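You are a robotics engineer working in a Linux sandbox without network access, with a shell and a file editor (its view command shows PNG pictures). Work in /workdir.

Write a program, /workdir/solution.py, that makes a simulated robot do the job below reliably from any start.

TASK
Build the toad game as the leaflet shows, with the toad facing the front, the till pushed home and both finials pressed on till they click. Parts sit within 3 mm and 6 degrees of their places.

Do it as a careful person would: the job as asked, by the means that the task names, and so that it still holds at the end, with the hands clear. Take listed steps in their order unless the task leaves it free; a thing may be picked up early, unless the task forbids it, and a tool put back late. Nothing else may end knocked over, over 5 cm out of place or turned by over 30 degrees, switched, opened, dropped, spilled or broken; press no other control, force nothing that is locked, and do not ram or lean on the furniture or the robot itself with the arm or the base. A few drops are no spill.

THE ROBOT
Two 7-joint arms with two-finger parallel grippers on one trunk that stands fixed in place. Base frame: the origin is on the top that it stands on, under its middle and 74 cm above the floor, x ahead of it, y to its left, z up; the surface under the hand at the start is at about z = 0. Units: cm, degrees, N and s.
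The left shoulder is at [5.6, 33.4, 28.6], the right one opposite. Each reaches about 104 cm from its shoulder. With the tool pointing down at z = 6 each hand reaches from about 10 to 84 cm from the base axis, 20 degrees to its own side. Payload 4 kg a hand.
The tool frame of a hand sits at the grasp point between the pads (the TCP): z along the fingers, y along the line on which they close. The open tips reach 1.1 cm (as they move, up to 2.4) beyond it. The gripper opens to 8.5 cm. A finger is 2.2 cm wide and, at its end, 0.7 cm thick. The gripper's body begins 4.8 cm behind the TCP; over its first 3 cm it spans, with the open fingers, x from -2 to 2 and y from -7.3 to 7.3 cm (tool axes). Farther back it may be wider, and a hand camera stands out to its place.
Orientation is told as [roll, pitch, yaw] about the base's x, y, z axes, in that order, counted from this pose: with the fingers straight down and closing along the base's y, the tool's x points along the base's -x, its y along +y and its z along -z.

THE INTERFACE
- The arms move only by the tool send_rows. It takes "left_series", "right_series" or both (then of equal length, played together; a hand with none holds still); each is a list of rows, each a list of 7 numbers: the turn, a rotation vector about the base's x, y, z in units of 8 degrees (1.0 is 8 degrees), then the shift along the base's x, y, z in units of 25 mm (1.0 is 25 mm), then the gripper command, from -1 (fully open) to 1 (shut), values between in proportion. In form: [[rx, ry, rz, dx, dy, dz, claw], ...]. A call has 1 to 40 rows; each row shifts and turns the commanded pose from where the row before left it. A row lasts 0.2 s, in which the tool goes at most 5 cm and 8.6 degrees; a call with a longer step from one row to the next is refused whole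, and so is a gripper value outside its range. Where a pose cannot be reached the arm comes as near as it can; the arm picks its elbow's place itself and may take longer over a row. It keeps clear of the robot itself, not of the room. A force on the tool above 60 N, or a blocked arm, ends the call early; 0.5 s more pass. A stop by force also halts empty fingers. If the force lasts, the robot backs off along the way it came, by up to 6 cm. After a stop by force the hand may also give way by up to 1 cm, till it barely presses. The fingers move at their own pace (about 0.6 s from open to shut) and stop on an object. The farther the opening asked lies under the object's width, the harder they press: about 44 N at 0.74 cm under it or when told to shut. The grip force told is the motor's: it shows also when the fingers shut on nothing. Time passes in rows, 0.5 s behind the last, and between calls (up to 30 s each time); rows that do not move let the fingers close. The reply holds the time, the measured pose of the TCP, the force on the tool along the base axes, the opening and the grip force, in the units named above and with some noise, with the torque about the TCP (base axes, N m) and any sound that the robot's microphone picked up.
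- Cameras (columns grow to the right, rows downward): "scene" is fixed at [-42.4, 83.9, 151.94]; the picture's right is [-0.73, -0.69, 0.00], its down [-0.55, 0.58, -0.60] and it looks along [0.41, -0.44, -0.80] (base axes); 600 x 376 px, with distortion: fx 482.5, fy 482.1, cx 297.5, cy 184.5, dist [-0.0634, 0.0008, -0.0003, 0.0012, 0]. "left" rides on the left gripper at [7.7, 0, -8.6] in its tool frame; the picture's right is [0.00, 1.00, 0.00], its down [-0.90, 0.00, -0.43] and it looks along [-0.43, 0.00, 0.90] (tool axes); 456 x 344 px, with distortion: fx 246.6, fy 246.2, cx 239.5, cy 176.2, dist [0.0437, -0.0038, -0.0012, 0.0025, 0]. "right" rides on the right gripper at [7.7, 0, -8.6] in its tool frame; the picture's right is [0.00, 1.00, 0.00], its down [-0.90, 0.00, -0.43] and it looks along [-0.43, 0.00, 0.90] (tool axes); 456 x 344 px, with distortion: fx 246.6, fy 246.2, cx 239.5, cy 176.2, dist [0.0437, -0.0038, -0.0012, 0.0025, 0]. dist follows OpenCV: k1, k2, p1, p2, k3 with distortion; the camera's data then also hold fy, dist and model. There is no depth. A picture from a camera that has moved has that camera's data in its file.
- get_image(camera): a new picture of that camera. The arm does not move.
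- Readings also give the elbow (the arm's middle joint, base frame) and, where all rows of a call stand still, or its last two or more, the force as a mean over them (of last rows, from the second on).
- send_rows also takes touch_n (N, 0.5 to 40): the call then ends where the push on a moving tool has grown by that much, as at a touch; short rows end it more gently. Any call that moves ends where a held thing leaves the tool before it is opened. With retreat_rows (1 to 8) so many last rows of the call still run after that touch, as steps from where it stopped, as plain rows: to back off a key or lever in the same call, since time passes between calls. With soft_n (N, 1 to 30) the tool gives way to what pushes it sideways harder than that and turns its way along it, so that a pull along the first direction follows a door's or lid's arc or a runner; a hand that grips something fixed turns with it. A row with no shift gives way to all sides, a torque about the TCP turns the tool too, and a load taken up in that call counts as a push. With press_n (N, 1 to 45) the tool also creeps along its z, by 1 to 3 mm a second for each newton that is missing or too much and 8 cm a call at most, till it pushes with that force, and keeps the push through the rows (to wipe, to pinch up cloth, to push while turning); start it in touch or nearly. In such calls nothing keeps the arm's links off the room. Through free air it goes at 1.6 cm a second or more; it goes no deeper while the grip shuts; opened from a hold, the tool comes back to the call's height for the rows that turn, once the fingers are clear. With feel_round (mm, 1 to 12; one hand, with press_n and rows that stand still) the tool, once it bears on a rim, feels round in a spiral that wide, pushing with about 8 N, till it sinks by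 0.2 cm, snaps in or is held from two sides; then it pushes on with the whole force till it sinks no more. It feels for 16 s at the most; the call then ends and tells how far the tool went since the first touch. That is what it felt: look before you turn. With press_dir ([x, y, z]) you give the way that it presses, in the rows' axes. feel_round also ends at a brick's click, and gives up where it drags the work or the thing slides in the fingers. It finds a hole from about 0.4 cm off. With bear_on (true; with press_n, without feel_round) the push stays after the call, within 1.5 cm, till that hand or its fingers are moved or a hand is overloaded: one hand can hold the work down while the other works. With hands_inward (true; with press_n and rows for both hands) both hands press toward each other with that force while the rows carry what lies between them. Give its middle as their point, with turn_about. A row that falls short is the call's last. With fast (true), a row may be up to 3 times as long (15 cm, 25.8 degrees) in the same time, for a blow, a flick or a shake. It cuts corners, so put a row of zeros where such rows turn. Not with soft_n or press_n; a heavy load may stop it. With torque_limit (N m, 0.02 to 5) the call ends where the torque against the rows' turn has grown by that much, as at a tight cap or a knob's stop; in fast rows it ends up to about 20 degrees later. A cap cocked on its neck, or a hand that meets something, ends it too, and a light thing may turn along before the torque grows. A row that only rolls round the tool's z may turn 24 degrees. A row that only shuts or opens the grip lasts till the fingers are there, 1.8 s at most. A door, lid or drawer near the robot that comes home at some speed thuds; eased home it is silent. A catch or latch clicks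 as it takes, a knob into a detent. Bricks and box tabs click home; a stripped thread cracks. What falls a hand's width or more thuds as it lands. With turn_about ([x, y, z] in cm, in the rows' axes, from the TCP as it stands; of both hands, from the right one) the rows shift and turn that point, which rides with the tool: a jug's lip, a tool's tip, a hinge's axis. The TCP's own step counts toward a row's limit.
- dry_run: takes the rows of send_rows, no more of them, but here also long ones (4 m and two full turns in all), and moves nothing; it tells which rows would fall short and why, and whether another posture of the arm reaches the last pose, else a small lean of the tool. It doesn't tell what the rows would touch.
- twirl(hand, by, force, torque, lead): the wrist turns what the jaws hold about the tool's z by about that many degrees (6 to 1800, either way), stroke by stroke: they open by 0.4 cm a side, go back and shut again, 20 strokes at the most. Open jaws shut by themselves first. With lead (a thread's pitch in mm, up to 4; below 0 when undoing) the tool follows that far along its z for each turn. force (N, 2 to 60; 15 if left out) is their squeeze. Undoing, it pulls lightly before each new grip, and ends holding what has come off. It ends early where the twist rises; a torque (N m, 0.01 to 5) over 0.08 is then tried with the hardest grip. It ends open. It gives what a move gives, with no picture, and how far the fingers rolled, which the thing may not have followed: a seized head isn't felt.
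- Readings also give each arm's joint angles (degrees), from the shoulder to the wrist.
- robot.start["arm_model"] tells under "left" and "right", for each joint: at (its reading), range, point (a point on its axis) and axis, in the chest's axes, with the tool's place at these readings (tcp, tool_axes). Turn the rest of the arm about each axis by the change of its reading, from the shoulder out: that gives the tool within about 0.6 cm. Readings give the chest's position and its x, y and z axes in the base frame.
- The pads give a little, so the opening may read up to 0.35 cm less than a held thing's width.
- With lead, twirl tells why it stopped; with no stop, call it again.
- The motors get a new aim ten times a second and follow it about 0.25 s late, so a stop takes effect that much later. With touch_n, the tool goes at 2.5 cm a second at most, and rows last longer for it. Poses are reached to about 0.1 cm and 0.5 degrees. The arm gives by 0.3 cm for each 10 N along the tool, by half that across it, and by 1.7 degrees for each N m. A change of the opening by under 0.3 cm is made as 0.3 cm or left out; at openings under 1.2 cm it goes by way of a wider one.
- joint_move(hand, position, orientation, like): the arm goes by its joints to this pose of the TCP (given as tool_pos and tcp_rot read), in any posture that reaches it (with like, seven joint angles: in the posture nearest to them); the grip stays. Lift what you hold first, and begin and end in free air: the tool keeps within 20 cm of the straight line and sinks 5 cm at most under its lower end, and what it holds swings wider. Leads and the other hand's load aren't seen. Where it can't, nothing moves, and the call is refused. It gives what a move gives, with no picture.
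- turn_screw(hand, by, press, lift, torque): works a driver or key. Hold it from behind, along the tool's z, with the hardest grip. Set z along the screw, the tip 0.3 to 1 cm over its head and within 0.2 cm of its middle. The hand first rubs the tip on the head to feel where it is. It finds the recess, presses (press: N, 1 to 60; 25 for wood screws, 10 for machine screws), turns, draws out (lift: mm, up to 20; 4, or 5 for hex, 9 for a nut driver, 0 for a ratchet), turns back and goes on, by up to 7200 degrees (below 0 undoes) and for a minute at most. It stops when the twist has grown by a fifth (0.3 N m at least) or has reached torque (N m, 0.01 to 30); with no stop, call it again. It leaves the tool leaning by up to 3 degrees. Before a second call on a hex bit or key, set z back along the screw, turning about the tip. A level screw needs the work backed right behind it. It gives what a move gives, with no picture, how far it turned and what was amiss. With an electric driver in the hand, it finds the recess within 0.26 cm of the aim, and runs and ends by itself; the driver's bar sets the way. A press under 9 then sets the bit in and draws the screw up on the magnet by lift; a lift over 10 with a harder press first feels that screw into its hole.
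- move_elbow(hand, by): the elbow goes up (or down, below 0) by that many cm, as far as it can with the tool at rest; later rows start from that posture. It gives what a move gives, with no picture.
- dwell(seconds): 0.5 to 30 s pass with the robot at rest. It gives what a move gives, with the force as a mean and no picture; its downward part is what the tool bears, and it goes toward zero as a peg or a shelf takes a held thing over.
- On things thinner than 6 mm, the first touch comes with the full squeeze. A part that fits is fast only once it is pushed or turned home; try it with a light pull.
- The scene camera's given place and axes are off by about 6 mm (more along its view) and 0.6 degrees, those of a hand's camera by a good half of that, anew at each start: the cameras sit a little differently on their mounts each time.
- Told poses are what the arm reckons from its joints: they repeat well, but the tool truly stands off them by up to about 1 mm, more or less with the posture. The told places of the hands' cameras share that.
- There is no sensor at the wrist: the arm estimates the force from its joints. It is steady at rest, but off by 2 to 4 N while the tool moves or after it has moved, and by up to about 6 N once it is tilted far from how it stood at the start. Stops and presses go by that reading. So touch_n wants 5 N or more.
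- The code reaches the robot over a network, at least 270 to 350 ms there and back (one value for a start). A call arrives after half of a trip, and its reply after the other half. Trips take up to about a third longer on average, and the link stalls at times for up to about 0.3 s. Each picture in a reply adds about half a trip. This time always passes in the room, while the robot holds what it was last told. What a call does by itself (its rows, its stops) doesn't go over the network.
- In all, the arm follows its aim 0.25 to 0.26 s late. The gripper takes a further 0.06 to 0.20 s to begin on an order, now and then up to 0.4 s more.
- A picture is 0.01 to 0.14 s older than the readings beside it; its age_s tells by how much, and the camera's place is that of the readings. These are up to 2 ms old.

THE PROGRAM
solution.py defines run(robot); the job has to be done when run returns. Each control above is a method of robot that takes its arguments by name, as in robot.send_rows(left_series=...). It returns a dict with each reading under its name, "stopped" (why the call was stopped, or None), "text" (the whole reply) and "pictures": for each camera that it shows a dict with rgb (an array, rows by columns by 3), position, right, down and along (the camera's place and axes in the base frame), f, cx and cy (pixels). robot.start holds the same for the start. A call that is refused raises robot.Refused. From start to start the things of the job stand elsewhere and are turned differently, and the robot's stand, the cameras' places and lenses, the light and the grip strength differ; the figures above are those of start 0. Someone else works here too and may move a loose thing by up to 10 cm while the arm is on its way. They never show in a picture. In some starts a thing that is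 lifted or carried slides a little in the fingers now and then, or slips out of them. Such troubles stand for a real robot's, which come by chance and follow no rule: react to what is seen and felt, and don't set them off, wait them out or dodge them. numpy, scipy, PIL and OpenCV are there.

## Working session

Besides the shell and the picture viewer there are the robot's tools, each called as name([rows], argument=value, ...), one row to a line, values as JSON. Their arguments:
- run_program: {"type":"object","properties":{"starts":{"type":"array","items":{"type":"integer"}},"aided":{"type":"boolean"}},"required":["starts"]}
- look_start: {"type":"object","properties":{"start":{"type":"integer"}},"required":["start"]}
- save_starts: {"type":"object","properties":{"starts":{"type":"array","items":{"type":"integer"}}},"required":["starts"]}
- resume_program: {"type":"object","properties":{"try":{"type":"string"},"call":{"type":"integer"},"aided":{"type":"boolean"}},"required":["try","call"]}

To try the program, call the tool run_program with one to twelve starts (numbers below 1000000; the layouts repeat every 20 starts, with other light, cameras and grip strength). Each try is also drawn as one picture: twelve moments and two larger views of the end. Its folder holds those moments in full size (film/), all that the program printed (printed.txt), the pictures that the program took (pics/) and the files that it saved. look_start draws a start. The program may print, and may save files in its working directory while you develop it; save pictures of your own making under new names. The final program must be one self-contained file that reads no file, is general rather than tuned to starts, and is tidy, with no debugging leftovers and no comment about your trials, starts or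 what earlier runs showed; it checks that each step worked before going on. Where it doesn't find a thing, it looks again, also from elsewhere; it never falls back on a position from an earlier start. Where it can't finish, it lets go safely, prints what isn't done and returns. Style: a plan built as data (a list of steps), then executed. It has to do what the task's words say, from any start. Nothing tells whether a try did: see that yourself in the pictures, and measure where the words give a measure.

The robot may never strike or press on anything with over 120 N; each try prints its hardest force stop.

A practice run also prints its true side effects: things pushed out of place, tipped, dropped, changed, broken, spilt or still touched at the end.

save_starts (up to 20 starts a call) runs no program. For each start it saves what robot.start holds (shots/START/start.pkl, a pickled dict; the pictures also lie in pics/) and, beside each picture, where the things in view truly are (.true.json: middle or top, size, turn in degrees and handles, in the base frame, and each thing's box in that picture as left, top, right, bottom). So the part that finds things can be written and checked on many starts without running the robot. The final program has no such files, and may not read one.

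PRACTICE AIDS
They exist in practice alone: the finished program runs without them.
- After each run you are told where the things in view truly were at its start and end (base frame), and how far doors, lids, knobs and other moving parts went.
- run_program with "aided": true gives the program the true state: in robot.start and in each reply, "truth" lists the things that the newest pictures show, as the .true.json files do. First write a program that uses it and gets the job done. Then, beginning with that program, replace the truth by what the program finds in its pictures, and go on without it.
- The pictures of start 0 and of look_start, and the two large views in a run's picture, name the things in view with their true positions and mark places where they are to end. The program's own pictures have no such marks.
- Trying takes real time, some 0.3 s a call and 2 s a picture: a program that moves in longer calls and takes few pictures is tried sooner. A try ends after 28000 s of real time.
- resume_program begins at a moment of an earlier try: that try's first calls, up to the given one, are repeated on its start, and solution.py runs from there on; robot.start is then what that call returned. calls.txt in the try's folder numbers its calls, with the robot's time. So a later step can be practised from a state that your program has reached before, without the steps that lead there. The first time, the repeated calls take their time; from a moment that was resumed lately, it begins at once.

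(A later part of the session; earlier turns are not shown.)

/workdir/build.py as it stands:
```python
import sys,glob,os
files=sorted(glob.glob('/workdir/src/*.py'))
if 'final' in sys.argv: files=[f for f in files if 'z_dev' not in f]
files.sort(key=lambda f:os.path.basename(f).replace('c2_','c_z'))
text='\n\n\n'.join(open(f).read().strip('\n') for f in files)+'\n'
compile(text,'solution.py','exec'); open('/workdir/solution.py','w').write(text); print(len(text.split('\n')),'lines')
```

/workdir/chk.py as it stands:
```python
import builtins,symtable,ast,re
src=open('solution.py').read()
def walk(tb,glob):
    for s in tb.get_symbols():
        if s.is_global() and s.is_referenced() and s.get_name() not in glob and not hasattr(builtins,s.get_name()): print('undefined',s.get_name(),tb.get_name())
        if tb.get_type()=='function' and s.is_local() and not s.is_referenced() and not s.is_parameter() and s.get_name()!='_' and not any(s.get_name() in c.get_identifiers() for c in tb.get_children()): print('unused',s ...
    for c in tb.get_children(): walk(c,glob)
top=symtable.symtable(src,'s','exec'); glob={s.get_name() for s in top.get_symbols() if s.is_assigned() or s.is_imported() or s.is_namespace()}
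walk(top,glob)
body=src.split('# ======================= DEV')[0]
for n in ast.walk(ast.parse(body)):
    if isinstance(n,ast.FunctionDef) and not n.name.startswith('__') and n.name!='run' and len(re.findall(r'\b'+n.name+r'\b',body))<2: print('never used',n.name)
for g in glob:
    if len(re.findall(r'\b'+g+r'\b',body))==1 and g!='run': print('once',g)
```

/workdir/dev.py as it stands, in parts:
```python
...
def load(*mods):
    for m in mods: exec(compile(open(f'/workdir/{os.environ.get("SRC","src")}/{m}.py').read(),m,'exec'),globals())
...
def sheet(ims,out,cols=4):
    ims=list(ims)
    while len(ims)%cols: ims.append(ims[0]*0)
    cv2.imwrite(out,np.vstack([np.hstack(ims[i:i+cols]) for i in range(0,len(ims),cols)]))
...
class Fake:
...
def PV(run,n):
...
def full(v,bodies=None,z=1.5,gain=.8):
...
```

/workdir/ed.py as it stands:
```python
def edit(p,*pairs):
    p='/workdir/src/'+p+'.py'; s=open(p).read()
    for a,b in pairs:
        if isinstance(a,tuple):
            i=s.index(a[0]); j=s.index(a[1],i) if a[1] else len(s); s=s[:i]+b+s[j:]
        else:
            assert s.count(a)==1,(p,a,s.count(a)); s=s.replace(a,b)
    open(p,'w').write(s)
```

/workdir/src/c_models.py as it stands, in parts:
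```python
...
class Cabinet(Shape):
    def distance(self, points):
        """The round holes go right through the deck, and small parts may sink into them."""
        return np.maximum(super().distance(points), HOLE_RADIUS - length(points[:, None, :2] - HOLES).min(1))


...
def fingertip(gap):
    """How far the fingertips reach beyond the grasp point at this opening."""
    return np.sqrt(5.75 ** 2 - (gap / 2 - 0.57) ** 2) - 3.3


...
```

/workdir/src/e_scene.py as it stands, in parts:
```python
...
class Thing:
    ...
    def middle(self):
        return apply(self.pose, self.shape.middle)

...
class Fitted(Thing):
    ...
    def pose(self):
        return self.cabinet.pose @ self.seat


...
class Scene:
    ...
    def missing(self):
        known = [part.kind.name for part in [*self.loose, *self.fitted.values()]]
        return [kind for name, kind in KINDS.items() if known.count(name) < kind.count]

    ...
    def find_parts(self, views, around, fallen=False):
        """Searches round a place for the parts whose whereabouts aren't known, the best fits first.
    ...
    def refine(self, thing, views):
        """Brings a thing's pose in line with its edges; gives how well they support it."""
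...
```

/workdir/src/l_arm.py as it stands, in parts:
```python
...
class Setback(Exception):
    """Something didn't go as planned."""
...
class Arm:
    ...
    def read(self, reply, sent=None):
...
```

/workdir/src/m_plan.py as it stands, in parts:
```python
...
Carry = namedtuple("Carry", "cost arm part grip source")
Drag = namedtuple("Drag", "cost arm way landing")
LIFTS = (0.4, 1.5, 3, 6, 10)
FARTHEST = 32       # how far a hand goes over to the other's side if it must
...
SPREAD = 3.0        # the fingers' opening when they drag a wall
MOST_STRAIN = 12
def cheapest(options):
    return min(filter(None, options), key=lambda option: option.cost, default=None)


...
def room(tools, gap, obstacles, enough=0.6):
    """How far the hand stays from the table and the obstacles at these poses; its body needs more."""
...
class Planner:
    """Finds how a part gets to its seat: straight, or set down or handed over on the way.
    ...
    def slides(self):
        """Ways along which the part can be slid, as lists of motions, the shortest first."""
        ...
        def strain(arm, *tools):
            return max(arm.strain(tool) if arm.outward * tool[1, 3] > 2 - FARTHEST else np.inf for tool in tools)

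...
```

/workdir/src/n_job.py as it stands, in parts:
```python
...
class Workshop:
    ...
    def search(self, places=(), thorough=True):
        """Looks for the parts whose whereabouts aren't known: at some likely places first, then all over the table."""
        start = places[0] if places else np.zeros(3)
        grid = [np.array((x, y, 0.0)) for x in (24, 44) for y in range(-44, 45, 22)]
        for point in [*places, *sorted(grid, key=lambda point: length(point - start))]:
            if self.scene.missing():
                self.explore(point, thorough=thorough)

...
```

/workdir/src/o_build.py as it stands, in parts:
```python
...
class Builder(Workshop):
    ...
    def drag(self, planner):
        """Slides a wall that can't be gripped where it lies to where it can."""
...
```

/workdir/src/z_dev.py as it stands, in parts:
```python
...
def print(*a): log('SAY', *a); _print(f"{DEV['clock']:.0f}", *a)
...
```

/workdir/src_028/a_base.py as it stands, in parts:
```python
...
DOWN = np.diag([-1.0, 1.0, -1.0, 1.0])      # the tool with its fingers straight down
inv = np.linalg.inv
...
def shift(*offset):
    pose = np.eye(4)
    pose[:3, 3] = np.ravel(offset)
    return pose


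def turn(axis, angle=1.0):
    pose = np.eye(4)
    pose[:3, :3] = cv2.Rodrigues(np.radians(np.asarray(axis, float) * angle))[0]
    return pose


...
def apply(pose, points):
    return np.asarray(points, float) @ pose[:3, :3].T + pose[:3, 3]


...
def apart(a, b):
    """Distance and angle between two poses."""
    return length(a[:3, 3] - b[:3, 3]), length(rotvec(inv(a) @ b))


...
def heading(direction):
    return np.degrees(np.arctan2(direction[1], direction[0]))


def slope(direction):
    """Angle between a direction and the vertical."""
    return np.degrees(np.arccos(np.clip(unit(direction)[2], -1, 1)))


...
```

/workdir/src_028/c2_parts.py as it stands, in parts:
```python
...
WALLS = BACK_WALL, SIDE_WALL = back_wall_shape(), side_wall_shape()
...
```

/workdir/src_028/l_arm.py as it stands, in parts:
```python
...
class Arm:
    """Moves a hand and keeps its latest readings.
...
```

```bash
cd /workdir && sed -n 586,640p runs/037_start195/log.txt | cut -c1-210; echo; sed -n 800,830p runs/037_start186/log.txt | cut -c1-200; grep -n "find_parts" runs/037_start186/log.txt | cut -c1-160 | sed -n '8,30p'
```

```text
823#410 PICK finial right g [] 1.8070343928513068 rough cost 4.4 open 3.4 [39.2 -9.2 1.6] level lean 14
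834#411 r transit<dev_transit 4 [39.23 -9.42 14.03] e [0.01 -0.07 -0.03] 0.5 F [1 -2 1] g 8.53 q [22 24 -4 112 -18 42 -87] 
835#412 r transit<dev_transit 1 [39.26 -9.48 12.27] e [-0.02 -0.01 -0.03] 0.4 F [2 -2 2] g 8.53 q [22 26 -4 114 -19 39 -86] 
835#413 LOOK 76 r pick_up<dev_pick 
835#413    measure finial refine<confirm [0.03 -0.05 0.00 0.00 0.00 3.76 0.00 0.00] sup 0.54
837#414 r set_fingers<pick_up 1 [39.26 -9.48 12.26] e [-0.01 -0.00 -0.00] 0.4 F [2 -2 2] g 3.37 
838#415 r close_in<pick_up 4 [39.32 -9.50 6.33] e [-0.03 -0.04 0.05] 0.4 F [0 -2 2] g 3.37 
839#416 r close_in<pick_up 2 [39.27 -9.55 6.34] e [0.02 0.01 0.04] 0.4 F [1 -2 2] g 3.37 
841#417 r close_in<pick_up 2 [39.34 -9.51 6.41] e [-0.05 -0.03 -0.03] 0.4 F [2 -1 2] g 3.37 
842#418 r close_in<pick_up 2 [39.32 -9.52 6.40] e [-0.03 -0.02 -0.02] 0.4 F [2 -2 3] g 3.37 
844#419 r feel<pick_up 5 [39.31 -9.57 4.30] e [-0.02 0.03 -0.06] 0.3 F [2 -2 3] g 3.37 
845#420 r set_fingers<pick_up 1 [39.31 -9.55 4.21] e [-0.01 -0.00 0.06] 0.3 F [2 -1 3] g 1.84 
847#421 r pick_up<dev_pick 4 [39.32 -9.49 6.74] e [-0.01 -0.06 0.00] 0.4 F [2 -2 -0] g 1.84 
848#422 r pick_up<dev_pick 4 [39.29 -9.53 11.76] e [0.02 0.01 -0.02] 0.3 F [1 -1 -3] g 1.84 
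852#423 r transit<dev_transit 14 [39.28 -23.99 23.99] e [-0.01 -16.15 0.01] 23.5 F [0 -2 0] g 0.0 q [6 14 1 105 -12 69 -50]  heard: thud stopped in row 10 (right hand): the held thing left the tool; the command
852#423 SAY right finial: the finial slipped out of the fingers
854#424 r transit<dev_transit 7 [45.18 -23.77 25.33] e [-0.06 -0.02 0.07] 0.4 F [-0 -0 0] g 8.53 q [8 16 -7 98 2 67 -15]  heard: thud, thud
854#425 LOOK 77 r view<views_round 
859#426 r transit<dev_transit 21 [33.96 -20.83 25.34] e [-0.04 0.04 0.06] 0.2 F [1 -0 2] g 8.53 q [-5 5 -30 113 3 63 124] 
859#427 LOOK 78 r view<views_round 
862#428 r transit<dev_transit 9 [39.23 -17.76 25.40] e [-0.11 -0.03 0.00] 0.4 F [-0 -2 -0] g 8.53 q [5 13 -23 104 6 65 60] 
862#429 LOOK 79 r view<views_round 
868#430 r transit<dev_transit 25 [39.19 -29.78 25.39] e [-0.07 -0.01 0.01] 0.4 F [-1 0 1] g 8.53 q [9 7 5 109 -1 64 -94] 
868#431 LOOK 80 r view<views_round 
868#431    measure cabinet track_cabinet<explore [0.03 0.07 0.00 0.00 0.00 -0.17 -0.08 0.01] sup 0.79
868#431    measure board refine<revise [-0.11 0.06 0.00 0.00 0.00 -0.10 -0.19 0.02] sup 0.75
868#431    find_parts till[26.8 -24.3 2.3]/0 
868#431 EXPLORED views 77 80 1s
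873#432 r transit<dev_transit 13 [49.97 -22.03 25.36] e [0.03 0.03 0.04] 0.2 F [-1 -2 1] g 8.53 q [6 23 -11 88 4 69 -18] 
873#433 LOOK 81 r view<views_round 
879#434 r transit<dev_transit 21 [38.89 -19.05 25.38] e [-0.09 0.05 0.02] 0.4 F [2 -2 0] g 8.53 q [-16 15 -48 105 13 65 113] 
879#435 LOOK 82 r view<views_round 
882#436 r transit<dev_transit 9 [43.97 -15.98 25.38] e [0.03 -0.02 0.02] 0.3 F [2 -0 2] g 8.53 q [0 21 -32 95 12 68 54] 
882#437 LOOK 83 r view<views_round 
888#438 r transit<dev_transit 25 [44.00 -27.97 25.43] e [-0.00 -0.03 -0.03] 0.5 F [1 2 1] g 8.53 q [11 13 5 102 -2 65 -96] 
888#439 LOOK 84 r view<views_round 
888#439    measure cabinet track_cabinet<explore [-0.06 0.01 0.00 0.00 0.00 0.15 -0.04 0.01] sup 0.78
888#439    measure board refine<revise [0.02 0.03 0.00 0.00 0.00 0.04 -0.22 0.05] sup 0.78
888#439    find_parts till[26.8 -24.3 2.3]/0 
888#439 EXPLORED views 81 84 1s
892#440 r transit<dev_transit 13 [29.94 -21.99 25.37] e [0.06 -0.01 0.03] 0.3 F [2 -1 0] g 8.53 q [15 -2 -9 119 -0 63 -24] 
892#441 LOOK 85 r view<views_round 
898#442 r transit<dev_transit 21 [21.91 -19.07 25.36] e [0.09 0.07 0.04] 0.4 F [3 -3 0] g 8.53 q [33 -10 -6 126 -1 64 111] 
898#443 LOOK 86 r view<views_round 
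901#444 r transit<dev_transit 9 [24.09 -16.00 25.37] e [-0.09 -0.00 0.03] 0.5 F [-1 -2 0] g 8.53 q [28 -4 -14 121 -1 63 48] 
901#445 LOOK 87 r view<views_round 
907#446 r transit<dev_transit 25 [24.08 -28.04 25.36] e [-0.08 0.04 0.04] 0.8 F [0 -0 0] g 8.53 q [-8 -14 -17 128 -4 66 -98] 
907#447 LOOK 88 r view<views_round 
907#447    measure cabinet track_cabinet<explore [0.09 -0.05 0.00 0.00 0.00 -0.22 -0.11 -0.03] sup 0.84
907#447    measure board refine<revise [0.10 -0.02 0.00 0.00 0.00 0.18 -0.20 0.10] sup 0.72
907#447    find_parts till[26.8 -24.3 2.3]/0 
907#447 EXPLORED views 85 88 1s
912#448 r transit<dev_transit 13 [49.92 -44.02 25.00] e [0.08 0.02 0.00] 0.4 F [-1 0 0] g 8.53 q [-19 23 -7 89 2 69 12] 
912#449 LOOK 89 r view<views_round 
917#450 r transit<dev_transit 21 [38.76 -41.03 25.04] e [0.04 0.03 -0.04] 0.4 F [0 -1 1] g 8.53 q [-44 11 -36 108 7 64 156] 

1206#548 FOUND finial [21.6 -0.7 1.6] tilt 0 level true [([21.7, -0.9, 1.6], 0, -56.0)]
1218#549 l transit<dev_transit 25 [30.05 0.10 24.96] e [-0.05 -0.10 0.04] 0.3 F [-0 0 0] g 8.53 q [51 17 -3 97 1 66 -55] 
1218#550 LOOK 131 l view<views_round 
1222#551 l transit<dev_transit 13 [24.03 -5.99 24.97] e [-0.03 -0.01 0.03] 0.4 F [1 -0 -1] g 8.53 q [50 21 -22 93 9 68 17] 
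1222#552 LOOK 132 l view<views_round 
1229#553 l transit<dev_transit 25 [24.01 6.03 24.93] e [-0.01 -0.03 0.07] 0.6 F [1 1 0] g 8.53 q [61 6 6 112 -1 62 -144] 
1229#554 LOOK 133 l view<views_round 
1238#555 l transit<dev_transit 37 [22.19 0.05 24.97] e [-0.19 -0.05 0.03] 0.4 F [2 0 0] g 8.53 q [42 13 -26 104 7 64 109] 
1238#556 LOOK 134 l view<views_round 
1238#556    measure cabinet track_cabinet<explore [0.00 0.01 0.00 0.00 0.00 0.00 -0.12 0.04] sup 0.72
1238#556    measure board refine<revise [0.02 -0.01 0.00 0.00 0.00 -0.01 -0.06 -0.20] sup 0.63
1238#556    measure rack refine<revise [0.03 -0.16 0.00 0.00 0.00 -0.49 -0.19 0.06] sup 0.73
1238#556    find_parts till[29.2 -22.0 2.3]/0 finial[21.6 -0.7 1.6]/0 
1238#556 EXPLORED views 131 134 1s
1250#558 l transit<dev_transit 49 [33.03 50.06 35.86] e [-0.03 -0.06 0.14] 0.7 F [1 0 -0] g 8.53 q [-21 1 12 96 -1 83 -147] 
1254#559 r transit<dev_transit 13 [30.02 -21.87 25.39] e [-0.02 -0.13 0.01] 0.4 F [-1 -0 -1] g 8.48 q [-0 -2 -24 118 -0 63 -24] 
1254#560 LOOK 135 r view<views_round 
1260#561 r transit<dev_transit 21 [22.05 -19.07 25.34] e [-0.05 0.07 0.06] 0.3 F [-1 0 0] g 8.48 q [19 -10 -18 125 -3 64 115] 
1260#562 LOOK 136 r view<views_round 
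1263#563 r transit<dev_transit 9 [24.04 -15.96 25.37] e [-0.04 -0.04 0.03] 0.2 F [-1 -1 -1] g 8.48 q [14 -4 -27 121 -2 63 50] 
1263#564 LOOK 137 r view<views_round 
1269#565 r transit<dev_transit 25 [24.01 -27.93 25.37] e [-0.01 -0.07 0.03] 0.5 F [-0 0 -0] g 8.48 q [-28 -16 -31 127 -9 67 -89] 
1269#566 LOOK 138 r view<views_round 
1269#566    measure cabinet track_cabinet<explore [0.14 0.06 0.00 0.00 0.00 0.10 -0.08 0.06] sup 0.61
1269#566    measure board refine<revise [0.08 0.10 0.00 0.00 0.00 0.08 -0.18 0.04] sup 0.77
1269#566    find_parts till[29.2 -22.0 2.3]/0 finial[21.6 -0.7 1.6]/0 
1269#566 EXPLORED views 135 138 1s
1274#567 r transit<dev_transit 13 [50.05 0.01 24.97] e [-0.05 -0.01 0.03] 0.4 F [-2 -1 1] g 8.48 q [13 44 -51 66 33 84 -59] 
1274#568 LOOK 139 r view<views_round 
1279#569 r transit<dev_transit 21 [38.90 2.91 24.98] e [-0.09 0.09 0.02] 0.5 F [0 -0 -0] g 8.48 q [10 54 -86 81 54 92 60] 
1279#570 LOOK 140 r view<views_round 
602:850#417    find_parts till[29.2 -22.0 2.3]/0 finial[21.6 -1.2 1.8]/15 finial[43.6 -24.2 2.4]/0 
633:912#437    find_parts till[29.2 -22.0 2.3]/0 finial[21.6 -1.2 1.8]/15 
645:932#445    find_parts till[29.2 -22.0 2.3]/0 finial[21.6 -1.2 1.8]/15 
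657:951#453    find_parts till[29.2 -22.0 2.3]/0 finial[21.6 -1.2 1.8]/15 
669:979#462    find_parts till[29.2 -22.0 2.3]/0 finial[21.6 -1.2 1.8]/15 
681:999#470    find_parts till[29.2 -22.0 2.3]/0 finial[21.6 -1.2 1.8]/15 
694:1018#478    find_parts till[29.2 -22.0 2.3]/0 finial[21.6 -1.2 1.8]/15 
707:1038#486    find_parts till[29.2 -22.0 2.3]/0 finial[21.6 -1.2 1.8]/15 
720:1066#495    find_parts till[29.2 -22.0 2.3]/0 finial[21.6 -1.2 1.8]/15 
736:1091#506    find_parts till[29.2 -22.0 2.3]/0 finial[21.6 -1.2 1.8]/15 
748:1114#514    find_parts till[29.2 -22.0 2.3]/0 finial[21.6 -1.2 1.8]/15 
763:1140#524    find_parts till[29.2 -22.0 2.3]/0 finial[21.6 -1.2 1.8]/15 
797:1206#548    find_parts till[29.2 -22.0 2.3]/0 finial[21.6 -0.6 1.6]/0 (5.5s)
812:1238#556    find_parts till[29.2 -22.0 2.3]/0 finial[21.6 -0.7 1.6]/0 
825:1269#566    find_parts till[29.2 -22.0 2.3]/0 finial[21.6 -0.7 1.6]/0 
838:1289#574    find_parts till[29.2 -22.0 2.3]/0 finial[21.6 -0.7 1.6]/0 
855:1318#586    find_parts till[29.2 -22.0 2.3]/0 finial[21.6 -0.7 1.6]/0 
868:1341#595    find_parts till[29.2 -22.0 2.3]/0 finial[21.6 -0.7 1.6]/0 
881:1370#604    find_parts till[29.2 -22.0 2.3]/0 finial[21.6 -0.7 1.6]/0 
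894:1410#615    find_parts till[29.2 -22.0 2.3]/0 finial[21.6 -0.7 1.6]/0 
907:1432#624    find_parts till[29.2 -22.0 2.3]/0 finial[21.6 -0.7 1.6]/0 
923:1459#635    find_parts till[29.2 -22.0 2.3]/0 finial[21.6 -0.7 1.6]/0 
936:1483#644    find_parts till[29.2 -22.0 2.3]/0 finial[21.6 -0.7 1.6]/0 
```

View /workdir/runs/037_start195/film.png

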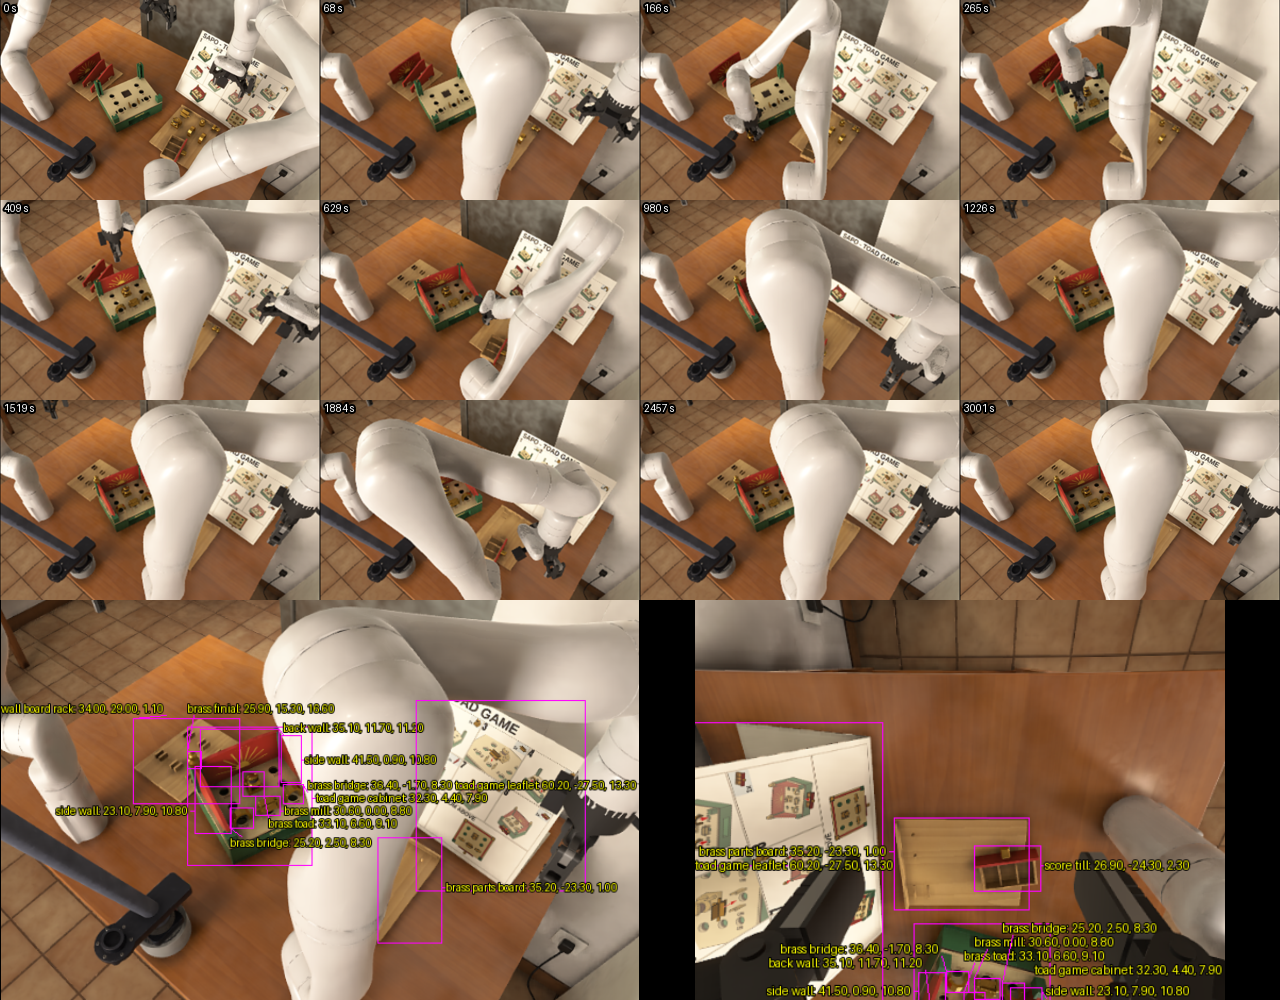

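```bash
cd /workdir && python - <<'EOF'
import pickle,glob
for run,a in (('037_start195',76),('037_start186',76)):
    seen={}
    for f in sorted(glob.glob(f'runs/{run}/v*.pkl'))[a:]:
        d=pickle.load(open(f,'rb'))
        for t in d['truth']:
            if 'finial' in t['name']: seen.setdefault((tuple(round(x) for x in t['centre']),t['tilt']),[]).append(int(f[-7:-4]))
    print(run)
    for k,v in seen.items(): print('  ',k,len(v),v[:4],v[-1])
EOF
sed -n 575,632p runs/037_start186/log.txt | grep -v "LOOK\|transit<\|measure" | cut -c1-230; grep -n "slipped" -B3 runs/037_start186/log.txt | cut -c1-230
```

```text
037_start195
   ((55, -20, -68), 102) 304 [77, 78, 79, 80] 380
   ((26, 15, 17), 0) 304 [77, 78, 79, 80] 380
037_start186
   ((21, -1, 2), 0) 50 [77, 78, 79, 80] 126
   ((44, -24, 2), 0) 5 [77, 78, 79, 80] 81
   ((42, -37, -1), 180) 1 [82] 82
   ((41, -40, -1), 180) 1 [83] 83
   ((41, -42, -1), 180) 1 [84] 84
   ((40, -46, -1), 180) 1 [85] 85
   ((40, -49, -1), 180) 1 [86] 86
   ((39, -53, -1), 180) 1 [87] 87
   ((38, -55, -1), 180) 1 [88] 88
   ((39, -54, -2), 180) 1 [89] 89
   ((39, -53, -2), 180) 1 [90] 90
   ((39, -52, -2), 180) 2 [91, 92] 92
   ((38, -52, -2), 180) 2 [93, 94] 94
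   ((37, -52, -2), 180) 2 [95, 96] 96
   ((36, -52, -2), 180) 3 [97, 98, 99] 99
   ((35, -52, -2), 180) 2 [100, 101] 101
   ((34, -52, -2), 180) 3 [102, 103, 104] 104
   ((33, -52, -2), 180) 2 [105, 106] 106
   ((32, -52, -2), 180) 3 [107, 108, 109] 109
   ((31, -52, -2), 180) 2 [110, 111] 111
   ((30, -52, -2), 180) 2 [112, 113] 113
   ((29, -52, -2), 180) 2 [114, 115] 115
   ((28, -52, -2), 180) 2 [116, 117] 117
   ((27, -52, -2), 180) 2 [118, 119] 119
   ((26, -52, -2), 180) 5 [120, 121, 122, 123] 124
   ((25, -52, -2), 180) 1 [125] 125
   ((24, -52, -2), 180) 1 [126] 126
   ((22, -1, 2), 0) 45 [127, 128, 129, 130] 171
   ((23, -52, -2), 180) 3 [127, 128, 129] 129
   ((22, -52, -2), 180) 3 [130, 131, 132] 132
   ((21, -52, -2), 180) 2 [133, 134] 134
   ((20, -52, -2), 180) 4 [135, 136, 137, 138] 138
   ((19, -52, -2), 180) 241 [139, 140, 141, 142] 379
   ((39, -8, 2), 0) 47 [172, 173, 174, 175] 218
   ((25, 9, 8), 81) 47 [219, 220, 221, 222] 265
   ((51, 8, 1), 101) 47 [266, 267, 268, 269] 312
   ((52, 8, 2), 0) 47 [313, 314, 315, 316] 359
   ((42, 1, 20), 0) 1 [360] 360
   ((42, 0, 18), 0) 1 [361] 361
   ((42, 1, 17), 0) 18 [362, 363, 364, 365] 379
811#399    find_parts till[29.2 -22.0 2.3]/0 finial[21.6 -1.2 1.8]/15 finial[43.5 -24.4 2.4]/0 
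811#399 EXPLORED views 72 75 1s
811#399 FOUND finial [43.5 -24.4 2.4] tilt 0 level true [([43.5, -24.4, 2.4], 0, -72.0)]
811#399 PICK finial right g [1] 2.4  cost 1.5 open 4.0 [43.5 -24.4 2.4] level lean 0
819#402 r set_fingers<pick_up 1 [43.52 -24.38 11.39] e [-0.03 0.00 -0.00] 0.2 F [-0 -0 0] g 4.03 
820#403 r close_in<pick_up 3 [43.56 -24.32 6.88] e [0.01 -0.08 0.04] 0.4 F [-1 1 1] g 4.03 
822#404 r close_in<pick_up 2 [43.63 -24.42 6.95] e [-0.06 0.02 -0.03] 0.2 F [-1 0 1] g 4.03 
823#405 r close_in<pick_up 2 [43.52 -24.41 6.88] e [0.05 0.01 0.04] 0.2 F [-1 -0 2] g 4.03 
825#406 r feel<pick_up 7 [43.58 -24.43 3.39] e [-0.01 0.03 0.03] 0.2 F [-1 0 2] g 4.03 
831#407 r set_fingers<pick_up 1 [43.57 -24.44 3.40] e [0.00 0.03 0.00] 0.1 F [-0 -2 2] g 2.76 
832#408 r set_fingers<pick_up 1 [43.58 -24.43 3.40] e [-0.01 0.00 0.00] 0.1 F [-0 -1 1] g 4.03 
834#409 r pick_up<dev_pick 3 [43.55 -24.40 11.45] e [0.03 -0.03 -0.05] 0.1 F [1 -0 -1] g 4.03 
834#409 SAY left finial: the fingers didn't get hold of the finial
850#417    find_parts till[29.2 -22.0 2.3]/0 finial[21.6 -1.2 1.8]/15 finial[43.6 -24.2 2.4]/0 
850#417 EXPLORED views 77 80 1s
850#417 FOUND finial [43.6 -24.2 2.4] tilt 0 level true [([43.6, -24.1, 2.4], 0, -61.0)]
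850#417    salvage DROP salvage ('left', np.float64(5.9)) (7.2s)
850#417    salvage DROP salvage ('right', np.float64(4.3)) (14.6s)
850#417 PICK finial right g [] 1.7888465660704753 rough cost 4.3 open 3.4 [43.6 -24.2 2.4] level lean 0
882#420 r set_fingers<pick_up 1 [43.78 -24.14 13.03] e [-0.04 0.03 0.02] 0.3 F [2 -2 1] g 3.35 
884#421 r close_in<pick_up 5 [43.70 -24.08 6.91] e [0.07 0.03 0.07] 0.4 F [-0 0 2] g 3.35 
885#422 r close_in<pick_up 2 [43.74 -24.08 7.00] e [0.03 0.03 -0.02] 0.4 F [-0 0 1] g 3.35 
886#423 r close_in<pick_up 2 [43.80 -23.98 7.05] e [-0.03 -0.07 -0.07] 0.4 F [-1 0 0] g 3.35 
888#424 r close_in<pick_up 2 [43.76 -24.02 6.98] e [0.01 -0.03 0.00] 0.4 F [-1 -1 0] g 3.35 
889#425 r feel<pick_up 4 [43.74 -24.03 5.07] e [0.03 -0.02 0.02] 0.1 F [-0 -1 1] g 3.35 
890#426 r set_fingers<pick_up 1 [43.74 -24.04 5.10] e [0.01 0.00 -0.02] 0.1 F [-0 -1 2] g 1.85 
892#427 r pick_up<dev_pick 4 [43.75 -23.98 7.66] e [-0.00 -0.06 -0.07] 0.1 F [-1 -0 -2] g 1.85 
894#428 r pick_up<dev_pick 4 [43.72 -23.99 12.58] e [0.03 -0.02 0.04] 0.0 F [0 -1 -2] g 1.85 
896#429 SAY left finial: the finial slipped out of the fingers
561-790#389 r pick_up<dev_pick 4 [43.50 -30.49 5.85] e [-0.00 0.01 0.05] 0.5 F [-0 -2 -1] g 2.37 
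562-791#390 r pick_up<dev_pick 4 [43.52 -30.47 10.92] e [-0.02 -0.02 -0.04] 0.5 F [-2 0 -2] g 2.37 
563-794#391 r transit<dev_transit 23 [43.08 -21.87 22.03] e [-1.37 22.51 -0.03] 93.8 F [-1 -2 -0] g 0.0 q [-22 25 -54 103 23 63 -16]  heard: thud stopped in row 11 (right hand): the held thing left the tool; the commanded pose is 
564:794#391 SAY left finial: the finial slipped out of the fingers
--
619-892#427 r pick_up<dev_pick 4 [43.75 -23.98 7.66] e [-0.00 -0.06 -0.07] 0.1 F [-1 -0 -2] g 1.85 
620-894#428 r pick_up<dev_pick 4 [43.72 -23.99 12.58] e [0.03 -0.02 0.04] 0.0 F [0 -1 -2] g 1.85 
621-896#429 r transit<dev_transit 6 [40.53 -35.40 9.60] e [-1.40 -4.60 -1.18] 11.7 F [-0 1 -1] g 0.0 q [-37 33 -45 121 36 40 -21]  stopped in row 5 (right hand): the held thing left the tool; the commanded pose is now the measured
622:896#429 SAY left finial: the finial slipped out of the fingers
```

```bash
cd /workdir && grep -n "slipped" -B6 runs/037_start183/log.txt | cut -c1-230 | tail -9; grep -n "EXPLORED\|FOUND" runs/037_start183/log.txt | cut -c1-160 | sed -n 3,16p; cat > t114.py <<'EOF'
from dev import *
run=sys.argv[1]; vs=[PV(run,int(n)) for n in sys.argv[2:]]
sheet([full(v,z=1.4) for v in vs],'tmp/a.png',2)
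EOF
```

```text
326:457#224 SAY left wall: the side wall slipped out of the fingers
--
434-600#301 l set_fingers<pick_up 1 [35.50 28.45 6.04] e [-0.00 -0.03 0.01] 0.3 F [2 -1 -0] g 0.81 
435-602#302 l pick_up<dev_pick 4 [35.50 28.41 8.54] e [-0.00 0.02 0.00] 0.3 F [0 0 -4] g 0.81 
436-604#303 l pick_up<dev_pick 4 [35.51 28.39 13.56] e [-0.01 0.03 -0.02] 0.3 F [2 -1 -4] g 0.81 
437-604#304 LOOK 59 l deliver<advance true-est [0.21 -0.21 0.03] tilt 0/0.3 yaw 0.0/0.2
438-604#304    held side wall moved [0.10 -0.00 -0.02] [-0.0 0.2 0.0] sup 0.75 true-est [0.14 -0.20 0.02] tilt 0/0.2 yaw 0.0/0.2
439-607#305 l transit<dev_transit 15 [40.09 19.71 23.93] e [6.64 -12.70 0.07] 43.7 F [2 2 -1] g 0.0 q [-25 24 -64 104 23 66 -77]  heard: thud stopped in row 9 (left hand): the held thing left the tool; the commanded pose is now th
440:607#305 SAY right wall: the side wall slipped out of the fingers
351:489#239 EXPLORED views 46 49 2s
352:489#239 FOUND side wall [33.9 28.4 4.6] tilt 0 level true [([34.0, 28.6, 4.6], 0, 0.0)]
463:641#318 EXPLORED views 62 65 2s
464:641#318 FOUND side wall [36.9 19.7 0.4] tilt 90 level true [([37.2, 19.9, 0.4], 90, 7.0)]
481:669#326 EXPLORED views 66 69 2s
482:669#326 FOUND side wall [36.9 19.7 0.4] tilt 90 level true [([37.2, 19.9, 0.4], 90, 7.0)]
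499:697#334 EXPLORED views 70 73 2s
500:697#334 FOUND side wall [36.9 19.7 0.4] tilt 90 level true [([37.2, 19.9, 0.4], 90, 7.0)]
519:725#342 EXPLORED views 74 77 2s
520:725#342 FOUND side wall [36.9 21.8 0.4] tilt 90 level true [([37.2, 19.9, 0.4], 90, 7.0)]
536:753#350 EXPLORED views 78 81 2s
537:753#350 FOUND side wall [36.8 21.8 0.4] tilt 90 level true [([37.2, 19.9, 0.4], 90, 7.0)]
557:794#361 EXPLORED views 82 85 2s
558:794#361 FOUND side wall [36.9 19.7 0.4] tilt 90 level true [([37.2, 19.9, 0.4], 90, 7.0)]
```

```bash
cd /workdir && python t114.py 037_start183 66 67 68 69
```

```text
(no output)
```

View /workdir/tmp/a.png

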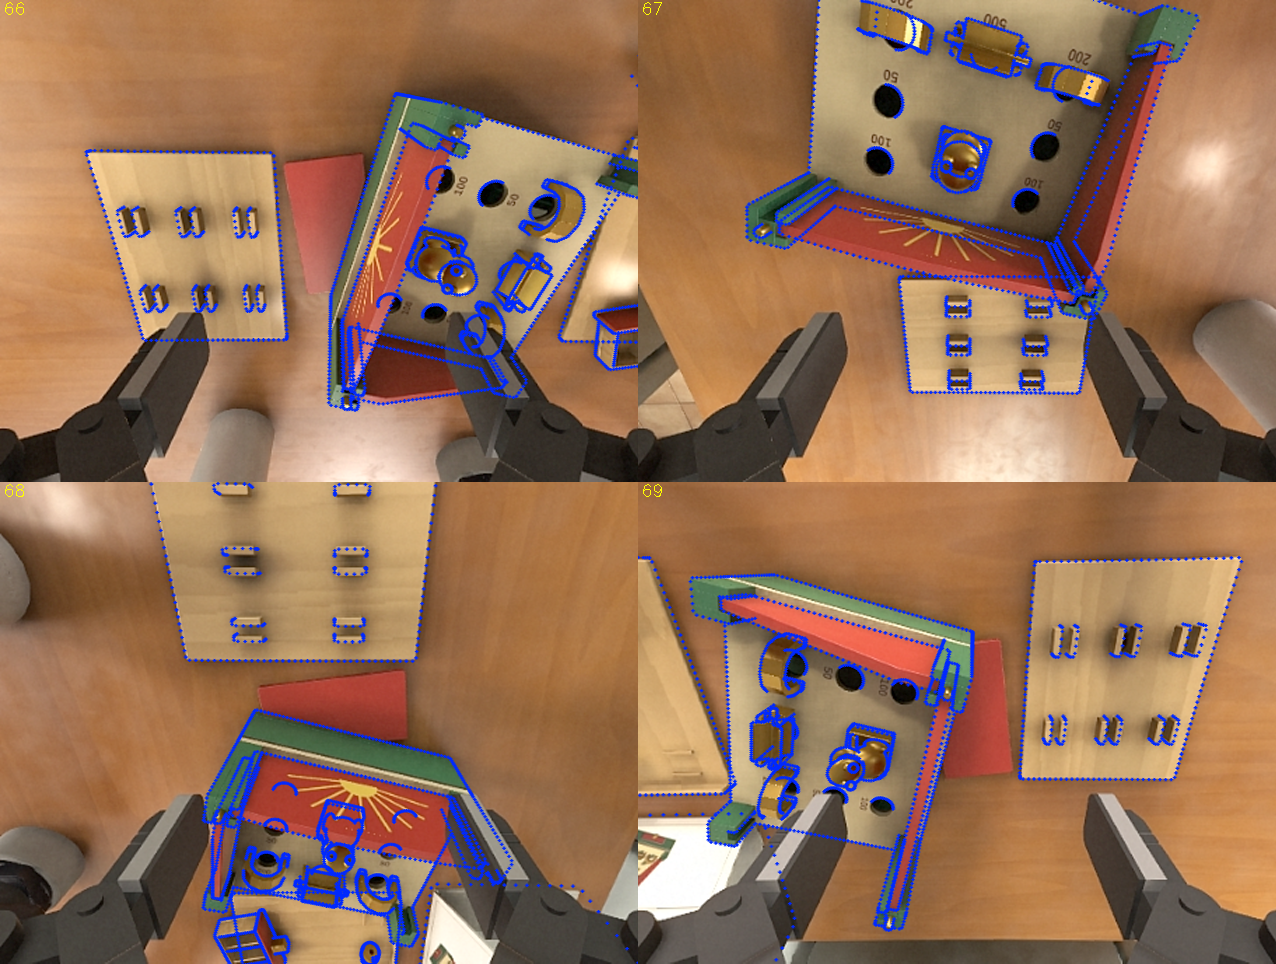

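```bash
cd /workdir && grep -n "DROP drag" runs/0[123]*/log.txt | grep -v 037_start183 | cut -c1-150 | awk -F: '!s[$1]++' | head -30; python - <<'EOF'
from ed import edit
edit('m_plan',
(("        pressers = [shift(middle + along * pose[:3, 0]", "        for way in self.slides() if pressers else []:"),
'''        pressers = [Carry(strain(arm, tool) + cost, arm, self.part, None, tool)
                    for cost, tool in self.pressings() for arm in self.arms]
        pressers = sorted(pressers, key=lambda presser: presser.cost)[:24]
'''))
EOF
sed -n '/def dragging/,$p' src/m_plan.py
```

```text
runs/018_start60/log.txt:453:659#307    dragging DROP drag None (99.6s)
runs/018_start76/log.txt:391:588#268    dragging DROP drag ('right', '[21.7 19.1 3.8]', '[17.7 17.1 3.8]', 0) 
runs/018_start81/log.txt:519:762#364    dragging DROP drag None 
runs/019_start117/log.txt:488:738#341    dragging DROP drag None 
runs/028_start199/log.txt:730:1159#513    dragging DROP drag None 
runs/029_start186/log.txt:740:1104#515    dragging DROP drag None 
    def dragging(self):
        """How two fingertips, pressed on a fallen wall, slide it to the nearest place where it can be gripped."""
        def strain(arm, *tools):
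            return max(arm.strain(tool) if arm.outward * tool[1, 3] > 2 - FARTHEST else np.inf for tool in tools)

        def open_to_hand(tool):
            return (clearance(hands([tool], OPEN), self.obstacles, 1.1) > 1
                    and min(strain(arm, tool) for arm in self.arms) < MOST_STRAIN / 2)

        (shape, pose), middle, kind = self.part, self.part.middle, self.part.kind
        up = pose[:3, 1] * np.sign(pose[2, 1])
        if shape not in WALLS or slope(up) > 35:
            return None
        flat = shift(*middle[:2], 0) @ resting(shape, align(up, Z) @ pose)
        takers = [flat @ twin @ grip.tool for twin in kind.twins for grip in kind.grips]
        takers = [tool for tool in takers if slope(-tool[:3, 2]) < 10]
        pressers = [Carry(strain(arm, tool) + cost, arm, self.part, None, tool)
                    for cost, tool in self.pressings() for arm in self.arms]
        pressers = sorted(pressers, key=lambda presser: presser.cost)[:24]
        for way in self.slides() if pressers else []:
            if (clearance([Body(shape, way[-1] @ flat)], self.obstacles, 0.1) > 0
                    and any(open_to_hand(way[-1] @ tool) for tool in takers)):
                drags = [Drag(strain(arm, tool, way[-1] @ tool) + length(tool[:2, 3] - middle[:2]) / 2,
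                              arm, [motion @ tool for motion in way], way[-1] @ flat) for arm, tool in pressers]
                if drag := cheapest(drag for drag in drags
                                    if drag.cost < MOST_STRAIN and room(drag.way, SPREAD, self.obstacles) > 0.2):
                    return drag
        return None
```

```bash
cd /workdir && python - <<'EOF'
from ed import edit
edit('m_plan',
("    def dragging(self):\n",
'''    def pressings(self):
        """Poses in which two fingertips come down on a wall that lies flat, each with its cost."""
        (shape, pose), tips = self.part, np.outer((-1, 1), (SPREAD / 2 + 0.35) * Y)
        for along, across, roll, lean in itertools.product(
                (0, -3, 3, -5, 5), (0, -2, 2), range(0, 360, 90), (0, -20, 20)):
            place = shift(apply(pose, shape.middle + (along, 0, across))) @ turn(Z, heading(pose[:3, 0]) + roll)
            tool = shift(0, 0, 0.4) @ place @ turn(Y, lean) @ DOWN @ shift(0, 0, -fingertip(SPREAD))
            if (shape.distance(apply(inv(pose) @ place, tips) * (1, 0, 1)).max() < -0.3
                    and room([shift(lift * Z) @ tool for lift in LIFTS], SPREAD, self.obstacles) > 0.2):
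                yield np.hypot(along, across) / 2 + abs(lean) / 15, tool

    def dragging(self):
'''),
(("        pressers = [Carry(strain(arm, tool) + cost", "        for way in self.slides() if pressers else []:"),
'''        pressers = [(cost + strain(arm, tool), arm, tool) for cost, tool in self.pressings() for arm in self.arms]
        pressers = sorted((presser for presser in pressers if presser[0] < MOST_STRAIN), key=lambda presser: presser[0])
'''),
(("                drags = [Drag(strain(arm, tool, way[-1] @ tool)", "        return None\n"),
'''                drags = [Drag(cost + strain(arm, way[-1] @ tool), arm, [motion @ tool for motion in way], way[-1] @ flat)
                         for cost, arm, tool in pressers[:24]]
                if drag := cheapest(drag for drag in drags
                                    if drag.cost < 1.5 * MOST_STRAIN and room(drag.way, SPREAD, self.obstacles) > 0.2):
                    return drag
'''),
('''        def strain(arm, *tools):
            return max(arm.strain(tool) if arm.outward * tool[1, 3] > 2 - FARTHEST else np.inf for tool in tools)
''','''        def strain(arm, tool):
            return arm.strain(tool) if arm.outward * tool[1, 3] > 2 - FARTHEST else np.inf
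'''))
edit('o_build', ("drag.way], press_n=8)", "drag.way], press_n=8, press_dir=[0, 0, -1])"))
EOF
cat > t115.py <<'EOF'
from dev import *
import re
ims=[]
for run,n,name,pose in [('037_start183',70,'side wall',None),('018_start76',None,None,None),('018_start60',None,None,None),('018_start81',None,None,None),('019_start117',None,None,None)]:
    L=open(f'runs/{run}/log.txt').read().split('\n'); st=int(run.split('start')[1]); f=Fake(st%20); arms=[Arm(f,'right'),Arm(f,'left')]
    i=[i for i,l in enumerate(L) if 'DROP drag' in l][0]; F=[l for l in L[:i] if 'FOUND' in l][-1]; print(F[:150])
    if 'wall' not in F: continue
    a,b=[int(x) for x in [l for l in L[:i] if 'EXPLORED' in l][-1].split()[3:5]]
    views=[PV(run,k) for k in range(a,b+1)]; sc=views[-1].scene; sc.loose=[p for p in sc.loose]
    known=list(sc.loose); sc.find_parts(views,np.mean([v.tool[:3,3] for v in views],0)*(1,1,0),True)
    for part in [p for p in sc.loose if p not in known and p.shape in WALLS]:
        sc.refine(part,views); pl=Planner(sc,arms,part,None,sc.cabinet); t=time.process_time(); print(run,part.middle.round(1),len(list(pl.pressings())),f'{time.process_time()-t:.0f}s')
        d=pl.dragging(); print('  ',d and (d.arm.side,round(d.cost,1),d.way[0][:3,3].round(1),d.way[-1][:3,3].round(1),round(apart(d.way[0],d.way[-1])[1]),round(slope(-d.way[0][:3,2]))),f'{time.process_time()-t:.0f}s',flush=True)
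EOF
OMP_NUM_THREADS=1 timeout 500 python t115.py
```

```text
641#318 FOUND side wall [36.9 19.7 0.4] tilt 90 level true [([37.2, 19.9, 0.4], 90, 7.0)]
037_start183 [36.9 19.7  0.4] 7 0s
   ('left', np.float64(4.5), array([39.8, 20.9,  3. ]), array([46.5, 22.5,  3. ]), 12, 20) 1s
588#268 FOUND back wall [21.7 19.1 1.0] tilt 82  true [([21.8, 19.2, 1.0], 81, -11.0)]
018_start76 [21.7 19.1  1. ] 111 1s
   ('right', np.float64(1.5), array([21.7, 19.1,  3.8]), array([21.7, 16.1,  3.8]), 6, 0) 2s
556#261 FOUND side wall [24.2 29.6 1.0] tilt 87  true [([24.2, 29.4, 1.3], 87, 153.0)]
018_start60 [24.2 29.6  1. ] 42 0s
   ('right', np.float64(2.2), array([24.2, 29.6,  3.7]), array([15.2, 24.6,  3.7]), 72, 0) 14s
661#319 FOUND side wall [33.1 22.6 7.4] tilt 90  true [([33.2, 22.5, 7.4], 90, 23.0)]
018_start81 [33.1 22.6  7.4] 4 0s
   None 0sTraceback (most recent call last):
  File "/workdir/t115.py", line 6, in <module>
    i=[i for i,l in enumerate(L) if 'DROP drag' in l][0]; F=[l for l in L[:i] if 'FOUND' in l][-1]; print(F[:150])
                                                            ~~~~~~~~~~~~~~~~~~~~~~~~~~~~~~~~~~^^^^
IndexError: list index out of range
```

```bash
cd /workdir && python - <<'EOF'
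from ed import edit
edit('o_build',
('''MOST_TIME = 3600    # seconds for the whole job

''','''MOST_TIME = 3600    # seconds for the whole job


class Hopeless(Exception):
    """The job can't be finished."""

'''),
('raise Setback(f"no progress with the {name}")','raise Hopeless(f"no progress with the {name}")'),
("            return self.search()\n","            return self.look_for(step.kind)\n"),
("    def pick_up(self, carry):\n",
'''    def look_for(self, kind):
        """Searches the whole table for a part, a few times at the most."""
        for _ in range(3):
            self.search()
            if kind not in self.scene.missing() or any(part.kind is kind for part in self.scene.loose):
                return
        raise Hopeless(f"a {kind.name} can't be found")

    def pick_up(self, carry):
'''))
edit('z_dev', ("; DROPS['finial'] = ['side', None, 'deck']", "\n        if WALL_TEST: DROPS.clear(); DROPS[str(rng.choice(['side wall', 'side wall', 'back wall', 'till']))] = ['side']"),
("DROP_TEST, NEAR_TEST = [], True", "DROP_TEST, NEAR_TEST, WALL_TEST = [], True, False"), ("MAX_CLOCK, MAX_LOOKS = 3000, 380", "MAX_CLOCK, MAX_LOOKS = 1800, 260"))
EOF
python build.py; python chk.py | grep -v unused
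```

```text
2551 lines
```

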